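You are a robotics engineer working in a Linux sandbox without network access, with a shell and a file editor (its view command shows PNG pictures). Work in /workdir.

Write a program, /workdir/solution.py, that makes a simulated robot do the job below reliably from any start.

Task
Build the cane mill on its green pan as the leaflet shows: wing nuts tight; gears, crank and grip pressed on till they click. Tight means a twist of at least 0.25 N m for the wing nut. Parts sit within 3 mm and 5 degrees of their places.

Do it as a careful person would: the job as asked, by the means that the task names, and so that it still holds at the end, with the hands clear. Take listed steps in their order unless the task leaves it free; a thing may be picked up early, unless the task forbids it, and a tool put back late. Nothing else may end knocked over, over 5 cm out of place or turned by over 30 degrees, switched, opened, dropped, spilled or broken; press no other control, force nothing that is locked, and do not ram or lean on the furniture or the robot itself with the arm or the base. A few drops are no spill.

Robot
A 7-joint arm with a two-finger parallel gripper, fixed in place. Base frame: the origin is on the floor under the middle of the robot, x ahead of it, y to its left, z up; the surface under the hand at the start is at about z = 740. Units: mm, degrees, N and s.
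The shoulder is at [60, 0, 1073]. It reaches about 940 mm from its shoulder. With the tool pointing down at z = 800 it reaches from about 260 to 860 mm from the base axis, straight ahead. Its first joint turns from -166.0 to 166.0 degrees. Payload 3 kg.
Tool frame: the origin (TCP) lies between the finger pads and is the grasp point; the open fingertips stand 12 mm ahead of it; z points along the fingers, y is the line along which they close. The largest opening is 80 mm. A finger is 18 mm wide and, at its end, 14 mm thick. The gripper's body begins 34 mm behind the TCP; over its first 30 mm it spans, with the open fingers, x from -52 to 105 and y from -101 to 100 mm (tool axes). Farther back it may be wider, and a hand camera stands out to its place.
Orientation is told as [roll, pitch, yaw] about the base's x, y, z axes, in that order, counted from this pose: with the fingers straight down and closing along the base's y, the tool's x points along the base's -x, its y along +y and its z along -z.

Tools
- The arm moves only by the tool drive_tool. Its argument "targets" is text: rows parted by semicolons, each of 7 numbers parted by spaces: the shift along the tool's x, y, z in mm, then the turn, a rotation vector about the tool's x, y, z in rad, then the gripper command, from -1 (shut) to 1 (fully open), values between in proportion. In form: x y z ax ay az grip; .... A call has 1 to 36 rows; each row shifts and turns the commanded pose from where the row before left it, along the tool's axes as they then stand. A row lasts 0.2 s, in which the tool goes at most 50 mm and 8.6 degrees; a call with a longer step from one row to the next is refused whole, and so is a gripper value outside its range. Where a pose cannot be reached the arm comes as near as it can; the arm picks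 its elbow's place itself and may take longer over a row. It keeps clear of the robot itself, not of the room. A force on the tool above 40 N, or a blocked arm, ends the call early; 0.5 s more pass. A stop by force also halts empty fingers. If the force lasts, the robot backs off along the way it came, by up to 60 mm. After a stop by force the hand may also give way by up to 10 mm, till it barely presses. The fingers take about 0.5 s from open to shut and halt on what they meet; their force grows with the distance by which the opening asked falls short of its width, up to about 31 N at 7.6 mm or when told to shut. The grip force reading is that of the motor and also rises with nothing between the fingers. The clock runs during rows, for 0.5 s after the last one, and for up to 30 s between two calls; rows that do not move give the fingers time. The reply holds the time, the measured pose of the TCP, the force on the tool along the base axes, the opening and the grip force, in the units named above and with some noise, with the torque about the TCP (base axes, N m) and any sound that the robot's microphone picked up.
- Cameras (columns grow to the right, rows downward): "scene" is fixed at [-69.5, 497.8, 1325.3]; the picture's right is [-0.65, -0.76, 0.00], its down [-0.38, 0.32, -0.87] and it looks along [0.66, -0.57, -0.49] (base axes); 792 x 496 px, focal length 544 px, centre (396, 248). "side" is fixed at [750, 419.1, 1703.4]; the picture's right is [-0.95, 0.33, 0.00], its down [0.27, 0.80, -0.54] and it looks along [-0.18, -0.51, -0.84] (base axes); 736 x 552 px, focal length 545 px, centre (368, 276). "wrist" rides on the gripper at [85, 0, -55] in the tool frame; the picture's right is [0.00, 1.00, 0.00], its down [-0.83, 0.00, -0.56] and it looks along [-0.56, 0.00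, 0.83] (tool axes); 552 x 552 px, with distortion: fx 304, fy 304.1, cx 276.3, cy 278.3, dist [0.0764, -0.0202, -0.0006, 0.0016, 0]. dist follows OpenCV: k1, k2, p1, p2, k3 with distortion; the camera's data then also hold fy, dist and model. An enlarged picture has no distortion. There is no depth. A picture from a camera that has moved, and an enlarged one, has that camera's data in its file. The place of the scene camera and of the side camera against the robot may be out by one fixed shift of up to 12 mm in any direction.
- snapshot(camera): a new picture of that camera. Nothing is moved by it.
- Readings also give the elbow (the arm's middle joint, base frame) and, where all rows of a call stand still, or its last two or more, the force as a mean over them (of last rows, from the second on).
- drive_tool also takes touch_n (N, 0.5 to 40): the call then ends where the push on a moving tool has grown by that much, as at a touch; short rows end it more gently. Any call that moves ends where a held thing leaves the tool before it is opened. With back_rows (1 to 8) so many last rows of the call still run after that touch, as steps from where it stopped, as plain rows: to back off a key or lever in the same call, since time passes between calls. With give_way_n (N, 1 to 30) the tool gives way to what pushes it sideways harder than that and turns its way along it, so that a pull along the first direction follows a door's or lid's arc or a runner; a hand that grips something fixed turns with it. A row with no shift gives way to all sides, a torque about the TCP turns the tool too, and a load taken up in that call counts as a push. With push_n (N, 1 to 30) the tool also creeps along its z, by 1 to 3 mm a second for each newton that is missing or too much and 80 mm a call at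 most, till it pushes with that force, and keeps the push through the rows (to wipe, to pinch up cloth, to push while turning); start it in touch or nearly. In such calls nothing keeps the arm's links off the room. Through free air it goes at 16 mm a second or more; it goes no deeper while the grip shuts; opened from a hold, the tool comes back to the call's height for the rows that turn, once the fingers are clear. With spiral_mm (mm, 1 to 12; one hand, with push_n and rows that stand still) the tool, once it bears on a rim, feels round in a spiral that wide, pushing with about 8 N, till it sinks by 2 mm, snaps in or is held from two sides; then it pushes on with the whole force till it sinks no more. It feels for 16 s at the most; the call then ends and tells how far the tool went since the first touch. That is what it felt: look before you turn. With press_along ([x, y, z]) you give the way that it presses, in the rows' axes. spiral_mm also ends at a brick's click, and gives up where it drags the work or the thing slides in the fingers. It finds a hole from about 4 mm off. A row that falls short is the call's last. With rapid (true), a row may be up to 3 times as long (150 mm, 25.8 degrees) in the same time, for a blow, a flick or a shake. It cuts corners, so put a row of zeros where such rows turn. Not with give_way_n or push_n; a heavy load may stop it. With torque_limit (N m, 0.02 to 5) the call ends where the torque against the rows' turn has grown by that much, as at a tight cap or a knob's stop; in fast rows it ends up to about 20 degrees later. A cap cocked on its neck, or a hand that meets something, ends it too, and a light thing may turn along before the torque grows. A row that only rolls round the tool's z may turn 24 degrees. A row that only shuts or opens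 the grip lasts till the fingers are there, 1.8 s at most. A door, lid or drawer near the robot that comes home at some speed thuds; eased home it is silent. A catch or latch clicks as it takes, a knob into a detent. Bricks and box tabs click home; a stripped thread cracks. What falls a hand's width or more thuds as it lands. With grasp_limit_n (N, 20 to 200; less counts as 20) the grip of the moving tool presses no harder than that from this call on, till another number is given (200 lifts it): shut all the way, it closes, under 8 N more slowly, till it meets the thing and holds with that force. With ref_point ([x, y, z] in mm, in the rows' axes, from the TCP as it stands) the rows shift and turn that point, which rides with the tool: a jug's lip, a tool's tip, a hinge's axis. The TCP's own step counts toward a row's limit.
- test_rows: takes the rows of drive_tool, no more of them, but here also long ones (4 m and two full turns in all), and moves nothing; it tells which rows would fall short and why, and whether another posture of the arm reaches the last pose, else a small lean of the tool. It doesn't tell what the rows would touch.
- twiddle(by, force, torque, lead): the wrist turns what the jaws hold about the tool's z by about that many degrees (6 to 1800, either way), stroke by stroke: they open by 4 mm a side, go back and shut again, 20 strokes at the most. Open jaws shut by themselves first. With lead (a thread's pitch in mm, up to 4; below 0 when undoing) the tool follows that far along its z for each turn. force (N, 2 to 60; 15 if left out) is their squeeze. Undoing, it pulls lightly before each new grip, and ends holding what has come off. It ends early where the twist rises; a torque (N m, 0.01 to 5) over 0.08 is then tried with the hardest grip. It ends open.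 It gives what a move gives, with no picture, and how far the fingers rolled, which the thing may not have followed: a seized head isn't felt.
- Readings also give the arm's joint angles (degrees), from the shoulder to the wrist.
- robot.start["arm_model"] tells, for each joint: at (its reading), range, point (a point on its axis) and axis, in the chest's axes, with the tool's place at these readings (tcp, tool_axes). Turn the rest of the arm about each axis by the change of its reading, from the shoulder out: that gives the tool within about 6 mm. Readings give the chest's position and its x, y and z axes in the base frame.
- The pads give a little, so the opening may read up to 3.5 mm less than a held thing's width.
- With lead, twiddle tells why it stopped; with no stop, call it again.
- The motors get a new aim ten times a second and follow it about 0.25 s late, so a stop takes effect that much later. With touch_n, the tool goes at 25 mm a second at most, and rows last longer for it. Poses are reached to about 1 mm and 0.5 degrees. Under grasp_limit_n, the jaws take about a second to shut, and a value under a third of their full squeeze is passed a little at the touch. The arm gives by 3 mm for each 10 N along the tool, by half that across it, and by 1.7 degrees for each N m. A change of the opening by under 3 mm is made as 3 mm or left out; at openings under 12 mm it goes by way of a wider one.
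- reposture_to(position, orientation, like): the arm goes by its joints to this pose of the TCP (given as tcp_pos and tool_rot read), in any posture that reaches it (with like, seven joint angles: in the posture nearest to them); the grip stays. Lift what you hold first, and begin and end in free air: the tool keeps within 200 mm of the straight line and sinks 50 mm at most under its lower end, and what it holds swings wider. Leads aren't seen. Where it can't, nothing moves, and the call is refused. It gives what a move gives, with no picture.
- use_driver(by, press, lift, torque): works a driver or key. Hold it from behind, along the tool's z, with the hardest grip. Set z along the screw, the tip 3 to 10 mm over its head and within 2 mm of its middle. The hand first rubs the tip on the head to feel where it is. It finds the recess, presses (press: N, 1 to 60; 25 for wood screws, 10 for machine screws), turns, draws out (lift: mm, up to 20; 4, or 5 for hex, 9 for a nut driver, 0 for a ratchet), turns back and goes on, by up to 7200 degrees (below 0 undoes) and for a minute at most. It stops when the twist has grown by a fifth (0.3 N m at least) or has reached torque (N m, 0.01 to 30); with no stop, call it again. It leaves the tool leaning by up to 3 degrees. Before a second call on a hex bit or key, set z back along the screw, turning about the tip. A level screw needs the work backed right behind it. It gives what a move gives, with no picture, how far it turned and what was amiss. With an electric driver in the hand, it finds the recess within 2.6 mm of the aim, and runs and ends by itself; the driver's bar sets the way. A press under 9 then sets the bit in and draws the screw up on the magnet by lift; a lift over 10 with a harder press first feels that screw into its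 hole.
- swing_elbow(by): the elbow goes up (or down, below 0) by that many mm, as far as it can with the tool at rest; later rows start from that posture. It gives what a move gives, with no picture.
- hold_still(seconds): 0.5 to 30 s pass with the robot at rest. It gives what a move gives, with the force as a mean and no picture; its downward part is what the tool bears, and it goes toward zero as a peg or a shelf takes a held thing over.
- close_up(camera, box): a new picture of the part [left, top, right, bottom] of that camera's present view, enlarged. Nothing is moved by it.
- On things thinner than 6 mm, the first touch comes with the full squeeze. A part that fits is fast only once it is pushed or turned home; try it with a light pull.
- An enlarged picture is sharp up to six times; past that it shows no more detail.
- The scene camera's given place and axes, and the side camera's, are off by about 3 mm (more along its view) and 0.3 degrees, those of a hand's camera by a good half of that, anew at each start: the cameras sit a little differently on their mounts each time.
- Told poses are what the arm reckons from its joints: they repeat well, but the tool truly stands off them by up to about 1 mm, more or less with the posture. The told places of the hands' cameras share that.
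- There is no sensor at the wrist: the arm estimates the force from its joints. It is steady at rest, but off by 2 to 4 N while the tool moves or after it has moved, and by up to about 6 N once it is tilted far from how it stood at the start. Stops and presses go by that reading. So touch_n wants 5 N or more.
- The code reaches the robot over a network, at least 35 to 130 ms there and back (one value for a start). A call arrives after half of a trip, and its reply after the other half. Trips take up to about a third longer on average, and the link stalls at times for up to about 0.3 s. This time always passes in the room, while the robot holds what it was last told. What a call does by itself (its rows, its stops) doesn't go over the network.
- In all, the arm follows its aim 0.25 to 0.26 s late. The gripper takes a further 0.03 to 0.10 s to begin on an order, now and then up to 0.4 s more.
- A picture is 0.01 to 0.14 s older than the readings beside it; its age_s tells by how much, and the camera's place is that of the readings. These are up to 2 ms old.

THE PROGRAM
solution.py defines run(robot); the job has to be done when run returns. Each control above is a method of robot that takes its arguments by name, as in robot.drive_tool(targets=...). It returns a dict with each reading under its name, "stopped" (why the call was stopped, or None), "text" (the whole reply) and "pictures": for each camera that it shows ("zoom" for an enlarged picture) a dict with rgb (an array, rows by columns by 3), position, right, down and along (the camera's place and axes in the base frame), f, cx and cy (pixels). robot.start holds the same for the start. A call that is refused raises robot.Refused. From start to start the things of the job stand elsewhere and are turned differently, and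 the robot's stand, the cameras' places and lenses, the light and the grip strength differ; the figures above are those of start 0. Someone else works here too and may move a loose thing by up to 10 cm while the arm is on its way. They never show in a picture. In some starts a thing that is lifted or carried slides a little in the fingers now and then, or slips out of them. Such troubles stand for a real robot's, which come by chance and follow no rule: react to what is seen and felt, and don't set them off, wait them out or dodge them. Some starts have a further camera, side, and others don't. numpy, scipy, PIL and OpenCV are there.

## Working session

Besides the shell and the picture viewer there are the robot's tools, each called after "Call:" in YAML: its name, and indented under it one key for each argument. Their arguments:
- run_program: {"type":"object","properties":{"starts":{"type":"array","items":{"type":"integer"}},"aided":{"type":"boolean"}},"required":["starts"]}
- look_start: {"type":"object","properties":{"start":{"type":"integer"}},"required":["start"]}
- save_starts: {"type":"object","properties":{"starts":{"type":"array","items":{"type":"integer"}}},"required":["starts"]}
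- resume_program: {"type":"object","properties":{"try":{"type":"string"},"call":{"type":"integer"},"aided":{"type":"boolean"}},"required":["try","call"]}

Start 0 reads:
clock: 0.0
tcp_pos: [427.2, 215.9, 1119.3]
tool_rot: [0.0, 0.1, 0.0]
contact_force: [0.0, 0.0, 0.0]
ft_torque: [0.0, 0.0, 0.0]
grip_width: 79.9
grip_force: 0.1
joint angles: [29.6, -23.1, 0.7, 135.4, 0.3, 67.7, 30.2]
elbow: [17.9, -22.9, 1396.0]
chest position: [0.0, 0.0, 1072.8]
chest axes: [[1.0, 0.0, 0.0], [0.0, 1.0, 0.0], [0.0, 0.0, 1.0]]
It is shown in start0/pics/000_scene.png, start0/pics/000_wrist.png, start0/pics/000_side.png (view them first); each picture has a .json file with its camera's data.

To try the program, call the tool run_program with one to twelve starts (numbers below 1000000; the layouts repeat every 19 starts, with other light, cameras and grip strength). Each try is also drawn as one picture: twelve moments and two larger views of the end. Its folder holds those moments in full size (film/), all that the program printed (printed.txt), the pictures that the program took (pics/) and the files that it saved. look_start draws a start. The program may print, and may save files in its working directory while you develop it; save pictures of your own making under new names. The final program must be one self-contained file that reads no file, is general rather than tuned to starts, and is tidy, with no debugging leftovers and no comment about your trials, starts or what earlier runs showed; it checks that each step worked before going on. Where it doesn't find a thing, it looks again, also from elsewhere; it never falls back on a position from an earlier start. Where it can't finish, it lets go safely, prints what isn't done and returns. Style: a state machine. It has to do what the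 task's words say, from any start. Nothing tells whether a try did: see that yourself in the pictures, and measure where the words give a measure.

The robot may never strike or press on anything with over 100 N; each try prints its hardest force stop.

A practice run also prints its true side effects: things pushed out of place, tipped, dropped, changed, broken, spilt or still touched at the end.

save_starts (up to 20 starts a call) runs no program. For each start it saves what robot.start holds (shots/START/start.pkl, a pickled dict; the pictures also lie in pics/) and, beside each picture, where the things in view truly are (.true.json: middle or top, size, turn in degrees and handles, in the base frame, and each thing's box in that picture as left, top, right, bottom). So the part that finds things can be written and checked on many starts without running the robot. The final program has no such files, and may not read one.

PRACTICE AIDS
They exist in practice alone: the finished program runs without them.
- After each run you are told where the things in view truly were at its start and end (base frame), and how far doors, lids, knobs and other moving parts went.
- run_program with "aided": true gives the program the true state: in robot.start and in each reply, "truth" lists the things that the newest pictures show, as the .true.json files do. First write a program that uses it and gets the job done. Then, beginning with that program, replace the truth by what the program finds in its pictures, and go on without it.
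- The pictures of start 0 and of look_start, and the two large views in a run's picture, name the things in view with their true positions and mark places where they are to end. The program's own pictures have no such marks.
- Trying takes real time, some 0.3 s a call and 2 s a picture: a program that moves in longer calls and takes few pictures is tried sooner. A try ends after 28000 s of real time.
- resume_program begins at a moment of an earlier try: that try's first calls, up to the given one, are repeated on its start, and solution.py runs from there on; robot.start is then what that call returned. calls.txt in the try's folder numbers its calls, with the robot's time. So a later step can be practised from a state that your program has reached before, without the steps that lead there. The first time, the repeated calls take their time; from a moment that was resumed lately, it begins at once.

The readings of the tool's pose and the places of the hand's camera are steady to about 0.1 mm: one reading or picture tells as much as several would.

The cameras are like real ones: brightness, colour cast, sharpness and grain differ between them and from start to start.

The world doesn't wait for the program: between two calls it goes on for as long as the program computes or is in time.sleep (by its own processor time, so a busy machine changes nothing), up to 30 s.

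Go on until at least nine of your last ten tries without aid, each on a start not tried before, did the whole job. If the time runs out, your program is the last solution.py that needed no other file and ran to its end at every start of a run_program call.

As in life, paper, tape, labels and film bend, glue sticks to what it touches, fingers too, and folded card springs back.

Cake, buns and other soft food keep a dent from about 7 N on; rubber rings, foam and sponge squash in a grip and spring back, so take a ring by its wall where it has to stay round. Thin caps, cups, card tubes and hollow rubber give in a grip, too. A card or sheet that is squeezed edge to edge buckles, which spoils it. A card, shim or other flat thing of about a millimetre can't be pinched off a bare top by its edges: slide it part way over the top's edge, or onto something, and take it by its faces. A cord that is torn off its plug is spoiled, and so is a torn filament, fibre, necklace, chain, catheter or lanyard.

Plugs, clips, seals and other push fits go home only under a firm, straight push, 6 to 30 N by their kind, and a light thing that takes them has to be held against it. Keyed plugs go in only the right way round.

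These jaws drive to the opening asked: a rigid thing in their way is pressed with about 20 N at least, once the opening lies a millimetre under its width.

```bash
cd /workdir; ls -laR . | head -50; cat start0/pics/*.json; nproc; free -g; python3 -c "import cv2, numpy, scipy; print(cv2.__version__, numpy.__version__, scipy.__version__)"
```

```text
.:
total 16
drwxr-xr-x  4 agent agent 4096 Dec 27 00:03 .
drwxr-xr-x 22 root  root  4096 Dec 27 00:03 ..
drwxr-xr-x  2 agent agent 4096 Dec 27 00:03 pics
drwxr-xr-x  3 agent agent 4096 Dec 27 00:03 start0

./pics:
total 8
drwxr-xr-x 2 agent agent 4096 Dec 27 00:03 .
drwxr-xr-x 4 agent agent 4096 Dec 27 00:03 ..

./start0:
total 12
drwxr-xr-x 3 agent agent 4096 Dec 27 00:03 .
drwxr-xr-x 4 agent agent 4096 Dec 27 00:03 ..
drwxr-xr-x 2 agent agent 4096 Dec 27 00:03 pics

./start0/pics:
total 1536
drwxr-xr-x 2 agent agent   4096 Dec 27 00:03 .
drwxr-xr-x 3 agent agent   4096 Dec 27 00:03 ..
-rw-r--r-- 1 agent agent    196 Jan  1  1970 000_scene.json
-rw-r--r-- 1 agent agent 523461 Jan  1  1970 000_scene.png
-rw-r--r-- 1 agent agent    196 Jan  1  1970 000_side.json
-rw-r--r-- 1 agent agent 669360 Jan  1  1970 000_side.png
-rw-r--r-- 1 agent agent    272 Jan  1  1970 000_wrist.json
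-rw-r--r-- 1 agent agent 352848 Jan  1  1970 000_wrist.png
{"position": [-69.5, 497.8, 1325.3], "right": [-0.6505, -0.7595, 0.0], "down": [-0.3752, 0.3214, -0.8695], "along": [0.6604, -0.5656, -0.494], "f": 544.3, "cx": 396.0, "cy": 248.0, "age_s": 0.088}{"position": [750.0, 419.1, 1703.4], "right": [-0.9456, 0.3253, 0.0], "down": [0.2739, 0.7964, -0.5392], "along": [-0.1754, -0.5099, -0.8422], "f": 545.2, "cx": 368.0, "cy": 276.0, "age_s": 0.103}{"position": [342.0, 215.4, 1175.0], "right": [0.0003, 1.0, 0.0008], "down": [0.8277, -0.0007, 0.5612], "along": [0.5612, 0.0006, -0.8277], "f": 304.0, "cx": 276.3, "cy": 278.3, "fy": 304.1, "dist": [0.0764, -0.0202, -0.0006, 0.0016, 0], "model": "radial", "age_s": 0.086}2
               total        used        free      shared  buff/cache   available
Mem:               3           0           3           0           0           3
Swap:              0           0           0
4.12.0 2.3.5 1.16.1
```

View /workdir/start0/pics/000_scene.png

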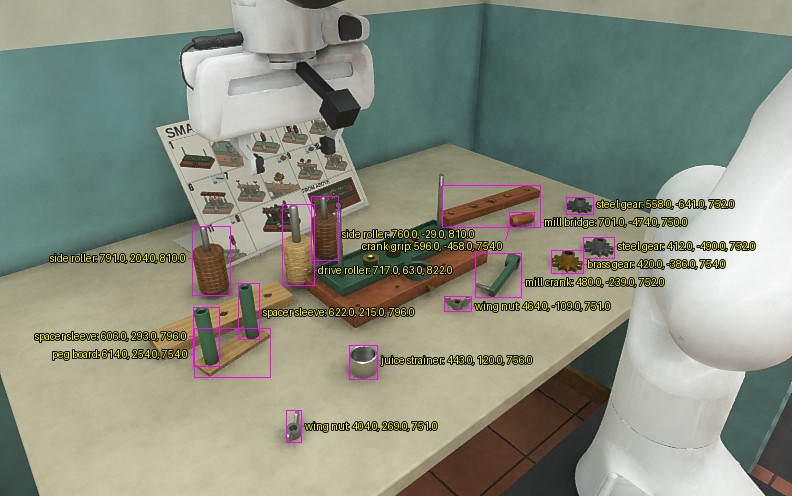

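View /workdir/start0/pics/000_wrist.png

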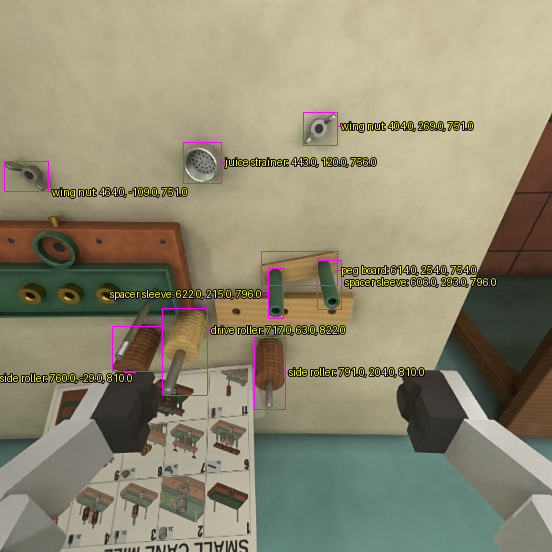

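View /workdir/start0/pics/000_side.png

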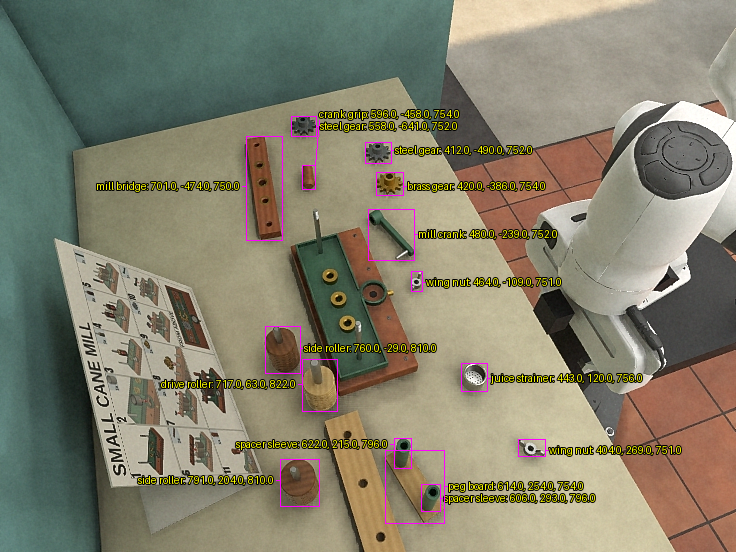

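Call:
save_starts:
  starts: [0,1,2,3,4,5,6,7,8,9,10,11,12,13,14,15,16,17,18]

```text
shots/0: start.pkl, pics/000_scene.true.json, pics/000_wrist.true.json, pics/000_side.true.json
shots/1: start.pkl, pics/000_scene.true.json, pics/000_wrist.true.json, pics/000_side.true.json
shots/2: start.pkl, pics/000_scene.true.json, pics/000_wrist.true.json, pics/000_side.true.json
shots/3: start.pkl, pics/000_scene.true.json, pics/000_wrist.true.json, pics/000_side.true.json
shots/4: start.pkl, pics/000_scene.true.json, pics/000_wrist.true.json, pics/000_side.true.json
start 5: the simulator could not run this start; take another
shots/6: start.pkl, pics/000_scene.true.json, pics/000_wrist.true.json, pics/000_side.true.json
shots/7: start.pkl, pics/000_scene.true.json, pics/000_wrist.true.json, pics/000_side.true.json
shots/8: start.pkl, pics/000_scene.true.json, pics/000_wrist.true.json, pics/000_side.true.json
shots/9: start.pkl, pics/000_scene.true.json, pics/000_wrist.true.json, pics/000_side.true.json
shots/10: start.pkl, pics/000_scene.true.json, pics/000_wrist.true.json, pics/000_side.true.json
shots/11: start.pkl, pics/000_scene.true.json, pics/000_wrist.true.json, pics/000_side.true.json
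shots/12: start.pkl, pics/000_scene.true.json, pics/000_wrist.true.json, pics/000_side.true.json
shots/13: start.pkl, pics/000_scene.true.json, pics/000_wrist.true.json, pics/000_side.true.json
shots/14: start.pkl, pics/000_scene.true.json, pics/000_wrist.true.json, pics/000_side.true.json
shots/15: start.pkl, pics/000_scene.true.json, pics/000_wrist.true.json, pics/000_side.true.json
shots/16: start.pkl, pics/000_scene.true.json, pics/000_wrist.true.json, pics/000_side.true.json
shots/17: start.pkl, pics/000_scene.true.json, pics/000_wrist.true.json, pics/000_side.true.json
shots/18: start.pkl, pics/000_scene.true.json, pics/000_wrist.true.json, pics/000_side.true.json
```

```bash
cd /workdir; ls -R shots | head -30; cat shots/0/pics/*scene.true.json 2>/dev/null || find shots/0
```

```text
shots:
0
1
10
11
12
13
14
15
16
17
18
2
3
4
6
7
8
9

shots/0:
pics
start.pkl

shots/0/pics:
000_scene.json
000_scene.png
000_scene.true.json
000_side.json
000_side.png
{"time_s": 0.0, "things": [{"name": "side roller", "centre": [791.0, 204.0, 810.0], "size": [54.0, 54.0, 140.0], "yaw": -142.0, "tilt": 0, "foot_top_z": [740.0, 880.0], "box": [192, 226, 230, 295]}, {"name": "side roller", "centre": [760.0, -29.0, 810.0], "size": [54.0, 54.0, 140.0], "yaw": -33.0, "tilt": 0, "foot_top_z": [740.0, 880.0], "box": [311, 196, 338, 260]}, {"name": "drive roller", "centre": [717.0, 63.0, 822.0], "size": [54.0, 54.0, 165.0], "yaw": 119.0, "tilt": 0, "foot_top_z": [740.0, 905.0], "box": [282, 204, 314, 285]}, {"name": "spacer sleeve", "centre": [606.0, 293.0, 796.0], "size": [22.0, 22.0, 96.0], "yaw": -78.0, "tilt": 0, "foot_top_z": [748.0, 844.0], "box": [193, 307, 219, 366]}, {"name": "spacer sleeve", "centre": [622.0, 215.0, 796.0], "size": [22.0, 22.0, 96.0], "yaw": -78.0, "tilt": 0, "foot_top_z":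 [748.0, 844.0], "box": [238, 283, 259, 339]}, {"name": "mill bridge", "centre": [701.0, -474.0, 750.0], "size": [300.0, 46.0, 20.0], "yaw": -97.0, "tilt": 0, "foot_top_z": [740.0, 760.0], "box": [442, 185, 540, 227]}, {"name": "juice strainer", "centre": [443.0, 120.0, 756.0], "size": [42.0, 42.0, 32.0], "yaw": -113.0, "tilt": 0, "foot_top_z": [740.0, 772.0], "box": [349, 345, 377, 379]}, {"name": "wing nut", "centre": [404.0, 269.0, 751.0], "size": [48.0, 20.0, 23.0], "yaw": -48.0, "tilt": 0, "foot_top_z": [740.0, 763.0], "box": [286, 410, 301, 442]}, {"name": "wing nut", "centre": [464.0, -109.0, 751.0], "size": [48.0, 20.0, 23.0], "yaw": -134.0, "tilt": 0, "foot_top_z": [740.0, 763.0], "box": [444, 296, 471, 311]}, {"name": "brass gear", "centre": [420.0, -386.0, 754.0], "size": [63.0, 63.0, 28.0], "yaw": -168.0, "tilt": 0, "foot_top_z": [740.0, 768.0], "box": [551, 250, 583, 273]}, {"name": "steel gear", "centre": [412.0, -490.0, 752.0], "size": [63.0, 63.0, 25.0], "yaw": 95.0, "tilt": 0, "foot_top_z": [740.0, 765.0], "box": [583, 237, 614, 258]}, {"name": "steel gear", "centre": [558.0, -641.0, 752.0], "size": [63.0, 63.0, 25.0], "yaw": -70.0, "tilt": 0, "foot_top_z": [740.0, 765.0], "box": [566, 197, 593, 214]}, {"name": "mill crank", "centre": [480.0, -239.0, 752.0], "size": [137.0, 30.0, 42.0], "yaw": 108.0, "tilt": 90, "foot_top_z": [734.0, 771.0], "box": [475, 253, 521, 297]}, {"name": "crank grip", "centre": [596.0, -458.0, 754.0], "size": [30.0, 30.0, 58.0], "yaw": -101.0, "tilt": 88, "foot_top_z": [738.0, 770.0], "box": [509, 212, 534, 227]}, {"name": "peg board", "centre": [614.0, 254.0, 754.0], "size": [120.0, 40.0, 28.0], "yaw": -78.0, "tilt": 0, "foot_top_z": [740.0, 768.0], "box": [194, 328, 270, 377]}]}
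```

```bash
cd /workdir; python3 -c "
import pickle,json,glob,numpy as np
s=pickle.load(open('shots/0/start.pkl','rb'))
for k,v in s.items():
    if k!='pictures': print(k,v)
for k,v in s['pictures'].items(): print(k,{a:(b if a!='rgb' else b.shape) for a,b in v.items()})
for i in range(19):
    try: s=pickle.load(open(f'shots/{i}/start.pkl','rb'))
    except: continue
    print('=====',i,s['tcp_pos'],s['tool_rot'],s['chest position'],{k:(v['rgb'].shape,v['f'],list(v['position'])) for k,v in s['pictures'].items()})
    seen={}
    for f in glob.glob(f'shots/{i}/pics/*.true.json'):
        for t in json.load(open(f))['things']:
            seen[(t['name'],tuple(t['centre']))]=t
    for k in sorted(seen):
        t=seen[k]; print('  ',t['name'],t['centre'],t['size'],t['yaw'],t['tilt'],t['foot_top_z'],{a:b for a,b in t.items() if a not in ('name','centre','size','yaw','tilt','foot_top_z','box')} or '')
" > /tmp/o.txt; head -150 /tmp/o.txt
```

```text
stopped None
text clock: 0.0
tcp_pos: [427.2, 215.9, 1119.3]
tool_rot: [0.0, 0.1, 0.0]
contact_force: [0.0, 0.0, 0.0]
ft_torque: [0.0, 0.0, 0.0]
grip_width: 79.9
grip_force: 0.1
joint angles: [29.6, -23.1, 0.7, 135.4, 0.3, 67.7, 30.2]
elbow: [17.9, -22.9, 1396.0]
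chest position: [0.0, 0.0, 1072.8]
chest axes: [[1.0, 0.0, 0.0], [0.0, 1.0, 0.0], [0.0, 0.0, 1.0]]
clock 0.0
tcp_pos [427.2, 215.9, 1119.3]
tool_rot [0.0, 0.1, 0.0]
contact_force [0.0, 0.0, 0.0]
ft_torque [0.0, 0.0, 0.0]
grip_width 79.9
grip_force 0.1
joint angles [29.6, -23.1, 0.7, 135.4, 0.3, 67.7, 30.2]
elbow [17.9, -22.9, 1396.0]
chest position [0.0, 0.0, 1072.8]
chest axes [[1.0, 0.0, 0.0], [0.0, 1.0, 0.0], [0.0, 0.0, 1.0]]
arm_model {'at': [29.63, -23.11, 0.72, 135.44, 0.34, 67.73, 30.2], 'range': [[-164.0, 164.0], [-99.0, 99.0], [-164.0, 164.0], [6.0, 174.0], [-164.0, 164.0], [-33.0, 179.0], [-209.0, 119.0]], 'point': [[60.0, 0.0, 0.0], [60.0, 0.0, 0.0], [-47.8, -61.3, 290.6], [17.6, -22.9, 323.0], [351.5, 171.8, 253.4], [351.5, 171.8, 253.4], [427.5, 216.0, 146.3]], 'axis': [[0.0, 0.0, 1.0], [-0.4945, 0.8692, 0.0], [-0.3412, -0.1941, 0.9198], [-0.5045, 0.8634, -0.005], [0.7996, 0.4651, -0.38], [-0.5026, 0.8645, 0.0006], [-0.0012, 0.0, -1.0]], 'slides': [False, False, False, False, False, False, False], 'tcp': [427.4, 216.0, 46.3], 'tool_axes': [[-1.0, 0.0005, 0.0012], [0.0005, 1.0, 0.0], [-0.0012, 0.0, -1.0]]}
scene {'position': array([ -69.5,  497.8, 1325.3]), 'right': array([-0.6505, -0.7595,  0.    ]), 'down': array([-0.3752,  0.3214, -0.8695]), 'along': array([ 0.6604, -0.5656, -0.494 ]), 'f': 544.3, 'cx': 396.0, 'cy': 248.0, 'age_s': 0.088, 'rgb': (496, 792, 3)}
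wrist {'position': array([ 342. ,  215.4, 1175. ]), 'right': array([3.e-04, 1.e+00, 8.e-04]), 'down': array([ 8.277e-01, -7.000e-04,  5.612e-01]), 'along': array([ 5.612e-01,  6.000e-04, -8.277e-01]), 'f': 304.0, 'cx': 276.3, 'cy': 278.3, 'fy': 304.1, 'dist': array([ 0.0764, -0.0202, -0.0006,  0.0016,  0.    ]), 'model': 'radial', 'age_s': 0.086, 'rgb': (552, 552, 3)}
side {'position': array([ 750. ,  419.1, 1703.4]), 'right': array([-0.9456,  0.3253,  0.    ]), 'down': array([ 0.2739,  0.7964, -0.5392]), 'along': array([-0.1754, -0.5099, -0.8422]), 'f': 545.2, 'cx': 368.0, 'cy': 276.0, 'age_s': 0.103, 'rgb': (552, 736, 3)}
===== 0 [427.2, 215.9, 1119.3] [0.0, 0.1, 0.0] [0.0, 0.0, 1072.8] {'scene': ((496, 792, 3), 544.3, [np.float64(-69.5), np.float64(497.8), np.float64(1325.3)]), 'wrist': ((552, 552, 3), 304.0, [np.float64(342.0), np.float64(215.4), np.float64(1175.0)]), 'side': ((552, 736, 3), 545.2, [np.float64(750.0), np.float64(419.1), np.float64(1703.4)])}
   brass gear [420.0, -386.0, 754.0] [63.0, 63.0, 28.0] -168.0 0 [740.0, 768.0] 
   crank grip [596.0, -458.0, 754.0] [30.0, 30.0, 58.0] -101.0 88 [738.0, 770.0] 
   drive roller [717.0, 63.0, 822.0] [54.0, 54.0, 165.0] 119.0 0 [740.0, 905.0] 
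   juice strainer [443.0, 120.0, 756.0] [42.0, 42.0, 32.0] -113.0 0 [740.0, 772.0] 
   mill bridge [701.0, -474.0, 750.0] [300.0, 46.0, 20.0] -97.0 0 [740.0, 760.0] 
   mill crank [480.0, -239.0, 752.0] [137.0, 30.0, 42.0] 108.0 90 [734.0, 771.0] 
   peg board [614.0, 254.0, 754.0] [120.0, 40.0, 28.0] -78.0 0 [740.0, 768.0] 
   side roller [760.0, -29.0, 810.0] [54.0, 54.0, 140.0] -33.0 0 [740.0, 880.0] 
   side roller [791.0, 204.0, 810.0] [54.0, 54.0, 140.0] -142.0 0 [740.0, 880.0] 
   spacer sleeve [606.0, 293.0, 796.0] [22.0, 22.0, 96.0] -78.0 0 [748.0, 844.0] 
   spacer sleeve [622.0, 215.0, 796.0] [22.0, 22.0, 96.0] -78.0 0 [748.0, 844.0] 
   steel gear [412.0, -490.0, 752.0] [63.0, 63.0, 25.0] 95.0 0 [740.0, 765.0] 
   steel gear [558.0, -641.0, 752.0] [63.0, 63.0, 25.0] -70.0 0 [740.0, 765.0] 
   wing nut [404.0, 269.0, 751.0] [48.0, 20.0, 23.0] -48.0 0 [740.0, 763.0] 
   wing nut [464.0, -109.0, 751.0] [48.0, 20.0, 23.0] -134.0 0 [740.0, 763.0] 
===== 1 [440.3, -7.0, 1089.7] [0.0, 0.0, 0.0] [0.1, 0.1, 1073.1] {'scene': ((496, 792, 3), 681.4, [np.float64(-316.4), np.float64(1132.4), np.float64(1316.6)]), 'wrist': ((552, 552, 3), 304.0, [np.float64(356.3), np.float64(-7.6), np.float64(1145.4)]), 'side': ((552, 736, 3), 642.0, [np.float64(-12.2), np.float64(691.1), np.float64(1621.1)])}
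   brass gear [526.0, -302.0, 754.0] [63.0, 63.0, 28.0] -124.0 0 [740.0, 768.0] 
   crank grip [718.0, -88.0, 754.0] [30.0, 30.0, 58.0] 96.0 88 [738.0, 770.0] 
   drive roller [353.0, 357.0, 822.0] [54.0, 54.0, 165.0] 14.0 0 [740.0, 905.0] 
   juice strainer [402.0, 171.0, 756.0] [42.0, 42.0, 32.0] 153.0 0 [740.0, 772.0] 
   mill bridge [715.0, -315.0, 750.0] [300.0, 46.0, 20.0] -88.0 0 [740.0, 760.0] 
   mill crank [341.0, -75.0, 752.0] [137.0, 30.0, 42.0] 57.0 90 [734.0, 771.0] 
   side roller [573.0, 569.0, 810.0] [54.0, 54.0, 140.0] -25.0 0 [740.0, 880.0] 
   side roller [734.0, 491.0, 810.0] [54.0, 54.0, 140.0] -81.0 0 [740.0, 880.0] 
   spacer sleeve [528.0, 474.0, 796.0] [22.0, 22.0, 96.0] -89.0 0 [748.0, 844.0] 
   spacer sleeve [529.0, 394.0, 796.0] [22.0, 22.0, 96.0] -89.0 0 [748.0, 844.0] 
   steel gear [350.0, -222.0, 752.0] [63.0, 63.0, 25.0] -138.0 0 [740.0, 765.0] 
   steel gear [626.0, -466.0, 752.0] [63.0, 63.0, 25.0] -117.0 0 [740.0, 765.0] 
   wing nut [696.0, 11.0, 751.0] [48.0, 20.0, 23.0] 135.0 0 [740.0, 763.0] 
   wing nut [740.0, 354.0, 751.0] [48.0, 20.0, 23.0] -128.0 0 [740.0, 763.0] 
===== 2 [188.2, 372.1, 1106.2] [0.1, 0.0, 0.0] [0.1, -0.1, 1073.1] {'scene': ((496, 792, 3), 681.4, [np.float64(82.9), np.float64(1282.4), np.float64(1518.4)]), 'wrist': ((552, 552, 3), 304.0, [np.float64(102.3), np.float64(371.5), np.float64(1162.0)]), 'side': ((552, 736, 3), 595.7, [np.float64(-36.1), np.float64(-717.2), np.float64(1645.6)])}
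   brass gear [447.0, -222.0, 754.0] [63.0, 63.0, 28.0] 90.0 0 [740.0, 768.0] 
   crank grip [636.0, -192.0, 754.0] [30.0, 30.0, 58.0] -106.0 87 [733.0, 774.0] 
   drive roller [796.0, 302.0, 822.0] [54.0, 54.0, 165.0] 164.0 0 [740.0, 905.0] 
   juice strainer [448.0, 428.0, 756.0] [42.0, 42.0, 32.0] 46.0 0 [740.0, 772.0] 
   mill bridge [651.0, -479.0, 750.0] [300.0, 46.0, 20.0] 62.0 0 [740.0, 760.0] 
   mill crank [707.0, -61.0, 752.0] [137.0, 30.0, 42.0] 68.0 90 [734.0, 771.0] 
   side roller [575.0, 561.0, 810.0] [54.0, 54.0, 140.0] -66.0 0 [740.0, 880.0] 
   side roller [757.0, 240.0, 767.0] [54.0, 54.0, 140.0] -93.0 90 [730.0, 803.0] 
   spacer sleeve [562.0, 345.0, 796.0] [22.0, 22.0, 96.0] -90.0 0 [748.0, 844.0] 
   spacer sleeve [562.0, 425.0, 796.0] [22.0, 22.0, 96.0] -90.0 0 [748.0, 844.0] 
   steel gear [356.0, -414.0, 752.0] [63.0, 63.0, 25.0] 147.0 0 [740.0, 765.0] 
   steel gear [386.0, -35.0, 752.0] [63.0, 63.0, 25.0] -129.0 0 [740.0, 765.0] 
   wing nut [691.0, 129.0, 751.0] [48.0, 20.0, 23.0] 3.0 0 [740.0, 763.0] 
   wing nut [730.0, 78.0, 751.0] [48.0, 20.0, 23.0] -133.0 0 [740.0, 763.0] 
===== 3 [339.9, 346.2, 1132.0] [0.0, 0.0, 0.0] [0.1, -0.0, 1073.2] {'scene': ((496, 792, 3), 609.5, [np.float64(217.0), np.float64(998.5), np.float64(1247.9)]), 'wrist': ((552, 552, 3), 304.0, [np.float64(253.8), np.float64(345.6), np.float64(1188.1)]), 'side': ((552, 736, 3), 686.2, [np.float64(-4.1), np.float64(-584.8), np.float64(2039.0)])}
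   brass gear [469.0, -416.0, 754.0] [63.0, 63.0, 28.0] 171.0 0 [740.0, 768.0] 
   crank grip [393.0, -286.0, 754.0] [30.0, 30.0, 58.0] -81.0 88 [738.0, 770.0] 
   drive roller [785.0, 94.0, 822.0] [54.0, 54.0, 165.0] -59.0 0 [740.0, 905.0] 
   juice strainer [470.0, 258.0, 756.0] [42.0, 42.0, 32.0] -143.0 0 [740.0, 772.0] 
   mill bridge [701.0, -282.0, 750.0] [300.0, 46.0, 20.0] -94.0 0 [740.0, 760.0] 
   mill crank [812.0, -310.0, 752.0] [137.0, 30.0, 42.0] 72.0 90 [734.0, 771.0] 
   side roller [536.0, 558.0, 810.0] [54.0, 54.0, 140.0] 119.0 0 [740.0, 880.0] 
   side roller [822.0, 397.0, 810.0] [54.0, 54.0, 140.0] 133.0 0 [740.0, 880.0] 
   spacer sleeve [602.0, 382.0, 796.0] [22.0, 22.0, 96.0] -100.0 0 [748.0, 844.0] 
   spacer sleeve [617.0, 461.0, 796.0] [22.0, 22.0, 96.0] -100.0 0 [748.0, 844.0] 
   steel gear [463.0, 6.0, 752.0] [63.0, 63.0, 25.0] 18.0 0 [740.0, 765.0] 
   steel gear [502.0, -137.0, 752.0] [63.0, 63.0, 25.0] -14.0 0 [740.0, 765.0] 
   wing nut [400.0, 202.0, 751.0] [48.0, 20.0, 23.0] -141.0 0 [740.0, 763.0] 
   wing nut [528.0, 419.0, 751.0] [48.0, 20.0, 23.0] 108.0 0 [740.0, 763.0] 
===== 4 [437.4, 189.0, 1079.9] [0.0, 0.0, 0.0] [0.0, 0.0, 1073.2] {'scene': ((496, 792, 3), 547.1, [np.float64(136.3), np.float64(1011.8), np.float64(1325.9)]), 'wrist': ((552, 552, 3), 304.0, [np.float64(351.2), np.float64(188.4), np.float64(1135.8)]), 'side': ((552, 736, 3), 520.9, [np.float64(818.0), np.float64(685.3), np.float64(1780.2)])}
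   brass gear [594.0, -321.0, 754.0] [63.0, 63.0, 28.0] 174.0 0 [740.0, 768.0] 
   crank grip [470.0, -132.0, 754.0] [30.0, 30.0, 58.0] 78.0 88 [738.0, 770.0] 
   drive roller [758.0, 226.0, 822.0] [54.0, 54.0, 165.0] -47.0 0 [740.0, 905.0] 
   juice strainer [409.0, 295.0, 756.0] [42.0, 42.0, 32.0] 20.0 0 [740.0, 772.0] 
   mill bridge [685.0, -242.0, 750.0] [300.0, 46.0, 20.0] -85.0 0 [740.0, 760.0] 
   mill crank [582.0, -170.0, 761.0] [137.0, 30.0, 42.0] -106.0 0 [740.0, 782.0] 
   side roller [444.0, 128.0, 810.0] [54.0, 54.0, 140.0] 146.0 0 [740.0, 880.0] 
   side roller [556.0, 314.0, 810.0] [54.0, 54.0, 140.0] 91.0 0 [740.0, 880.0] 
   spacer sleeve [609.0, 447.0, 796.0] [22.0, 22.0, 96.0] -91.0 0 [748.0, 844.0] 
   spacer sleeve [610.0, 527.0, 796.0] [22.0, 22.0, 96.0] -91.0 0 [748.0, 844.0] 
   steel gear [482.0, -14.0, 752.0] [63.0, 63.0, 25.0] -66.0 0 [740.0, 765.0] 
   steel gear [777.0, 34.0, 752.0] [63.0, 63.0, 25.0] 24.0 0 [740.0, 765.0] 
   wing nut [563.0, 627.0, 751.0] [48.0, 20.0, 23.0] 146.0 0 [740.0, 763.0] 
   wing nut [726.0, 122.0, 751.0] [48.0, 20.0, 23.0] 166.0 0 [740.0, 763.0] 
===== 6 [428.0, 315.2, 1148.5] [0.0, 0.0, 0.1] [0.1, 0.1, 1073.1] {'scene': ((496, 792, 3), 560.5, [np.float64(503.9), np.float64(1116.7), np.float64(1343.0)]), 'wrist': ((552, 552, 3), 304.0, [np.float64(343.5), np.float64(316.0), np.float64(1204.5)]), 'side': ((552, 736, 3), 592.4, [np.float64(-42.0), np.float64(-608.9), np.float64(1632.5)])}
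   brass gear [622.0, -439.0, 754.0] [63.0, 63.0, 28.0] 59.0 0 [740.0, 768.0] 
   crank grip [440.0, -180.0, 754.0] [30.0, 30.0, 58.0] 13.0 88 [738.0, 770.0] 
   drive roller [756.0, 215.0, 822.0] [54.0, 54.0, 165.0] 103.0 0 [740.0, 905.0] 
   juice strainer [698.0, 562.0, 756.0] [42.0, 42.0, 32.0] -126.0 0 [740.0, 772.0] 
   mill bridge [827.0, -321.0, 750.0] [300.0, 46.0, 20.0] -74.0 0 [740.0, 760.0] 
   mill crank [519.0, -128.0, 752.0] [137.0, 30.0, 42.0] 116.0 90 [734.0, 771.0] 
   peg board [546.0, 356.0, 754.0] [120.0, 40.0, 28.0] -107.0 0 [740.0, 768.0] 
   side roller [429.0, 312.0, 810.0] [54.0, 54.0, 140.0] 85.0 0 [740.0, 880.0] 
   side roller [757.0, 131.0, 810.0] [54.0, 54.0, 140.0] -13.0 0 [740.0, 880.0] 
   spacer sleeve [534.0, 318.0, 796.0] [22.0, 22.0, 96.0] -107.0 0 [748.0, 844.0] 
   spacer sleeve [558.0, 394.0, 796.0] [22.0, 22.0, 96.0] -107.0 0 [748.0, 844.0] 
   steel gear [380.0, -283.0, 752.0] [63.0, 63.0, 25.0] 142.0 0 [740.0, 765.0] 
   steel gear [539.0, -259.0, 752.0] [63.0, 63.0, 25.0] -148.0 0 [740.0, 765.0] 
   wing nut [436.0, 383.0, 751.0] [48.0, 20.0, 23.0] -45.0 0 [740.0, 763.0] 
   wing nut [599.0, 575.0, 751.0] [48.0, 20.0, 23.0] 130.0 0 [740.0, 763.0] 
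===== 7 [356.6, 148.2, 1072.8] [0.0, 0.0, 0.0] [-0.1, 0.1, 1073.0] {'scene': ((496, 792, 3), 677.4, [np.float64(375.1), np.float64(966.7), np.float64(1113.8)]), 'wrist': ((552, 552, 3), 304.0, [np.float64(271.8), np.float64(149.4), np.float64(1128.5)]), 'side': ((552, 736, 3), 686.1, [np.float64(234.2), np.float64(707.5), np.float64(1633.4)])}
   brass gear [327.0, -312.0, 754.0] [63.0, 63.0, 28.0] 151.0 0 [740.0, 768.0] 
   crank grip [506.0, -474.0, 754.0] [30.0, 30.0, 58.0] 5.0 88 [738.0, 770.0] 
   drive roller [714.0, 124.0, 822.0] [54.0, 54.0, 165.0] 14.0 0 [740.0, 905.0] 
   juice strainer [843.0, 339.0, 756.0] [42.0, 42.0, 32.0] 124.0 0 [740.0, 772.0] 
   mill bridge [697.0, -429.0, 750.0] [300.0, 46.0, 20.0] 113.0 0 [740.0, 760.0] 
   mill crank [706.0, -177.0, 752.0] [137.0, 30.0, 42.0] 39.0 90 [734.0, 771.0] 
   peg board [569.0, 293.0, 754.0] [120.0, 40.0, 28.0] -93.0 0 [740.0, 768.0] 
   side roller [478.0, 389.0, 810.0] [54.0, 54.0, 140.0] -116.0 0 [740.0, 880.0] 
   side roller [724.0, -4.0, 810.0] [54.0, 54.0, 140.0] -9.0 0 [740.0, 880.0] 
   spacer sleeve [567.0, 253.0, 796.0] [22.0, 22.0, 96.0] -93.0 0 [748.0, 844.0] 
   spacer sleeve [572.0, 333.0, 796.0] [22.0, 22.0, 96.0] -93.0 0 [748.0, 844.0] 
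   steel gear [358.0, -196.0, 752.0] [63.0, 63.0, 25.0] 22.0 0 [740.0, 765.0] 
   steel gear [376.0, -66.0, 752.0] [63.0, 63.0, 25.0] -40.0 0 [740.0, 765.0] 
   wing nut [364.0, 96.0, 751.0] [48.0, 20.0, 23.0] 173.0 0 [740.0, 763.0] 
   wing nut [376.0, 37.0, 751.0] [48.0, 20.0, 23.0] 72.0 0 [740.0, 763.0] 
===== 8 [372.2, 311.0, 1083.6] [0.0, 0.0, 0.0] [0.0, 0.0, 1073.0] {'scene': ((496, 792, 3), 553.2, [np.float64(-150.3), np.float64(-721.4), np.float64(1358.0)]), 'wrist': ((552, 552, 3), 304.0, [np.float64(287.7), np.float64(311.7), np.float64(1139.1)]), 'side': ((552, 736, 3), 758.3, [np.float64(-436.1), np.float64(-1006.0), np.float64(2118.8)])}
   brass gear [339.0, -444.0, 754.0] [63.0, 63.0, 28.0] -28.0 0 [740.0, 768.0] 
   crank grip [719.0, -368.0, 754.0] [30.0, 30.0, 58.0] -113.0 88 [738.0, 770.0] 
   drive roller [703.0, 479.0, 822.0] [54.0, 54.0, 165.0] -120.0 0 [740.0, 905.0] 
   juice strainer [718.0, 125.0, 756.0] [42.0, 42.0, 32.0] 38.0 0 [740.0, 772.0] 
   mill bridge [616.0, -360.0, 750.0] [300.0, 46.0, 20.0] 102.0 0 [740.0, 760.0] 
   mill crank [349.0, -16.0, 752.0] [137.0, 30.0, 42.0] 118.0 90 [734.0, 771.0] 
   peg board [560.0, 384.0, 754.0] [120.0, 40.0, 28.0] -90.0 0 [740.0, 768.0] 
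   roller rack [645.0, 330.0, 749.0] [240.0, 60.0, 19.0] -90.0 0 [740.0, 759.0] 
   side roller [481.0, 407.0, 810.0] [54.0, 54.0, 140.0] 62.0 0 [740.0, 880.0] 
   side roller [802.0, 323.0, 810.0] [54.0, 54.0, 140.0] -121.0 0 [740.0, 880.0] 
   spacer sleeve [560.0, 424.0, 796.0] [22.0, 22.0, 96.0] -90.0 0 [748.0, 844.0] 
   spacer sleeve [561.0, 344.0, 796.0] [22.0, 22.0, 96.0] -90.0 0 [748.0, 844.0] 
   steel gear [444.0, -193.0, 752.0] [63.0, 63.0, 25.0] -8.0 0 [740.0, 765.0] 
   steel gear [484.0, -296.0, 752.0] [63.0, 63.0, 25.0] -177.0 0 [740.0, 765.0] 
```

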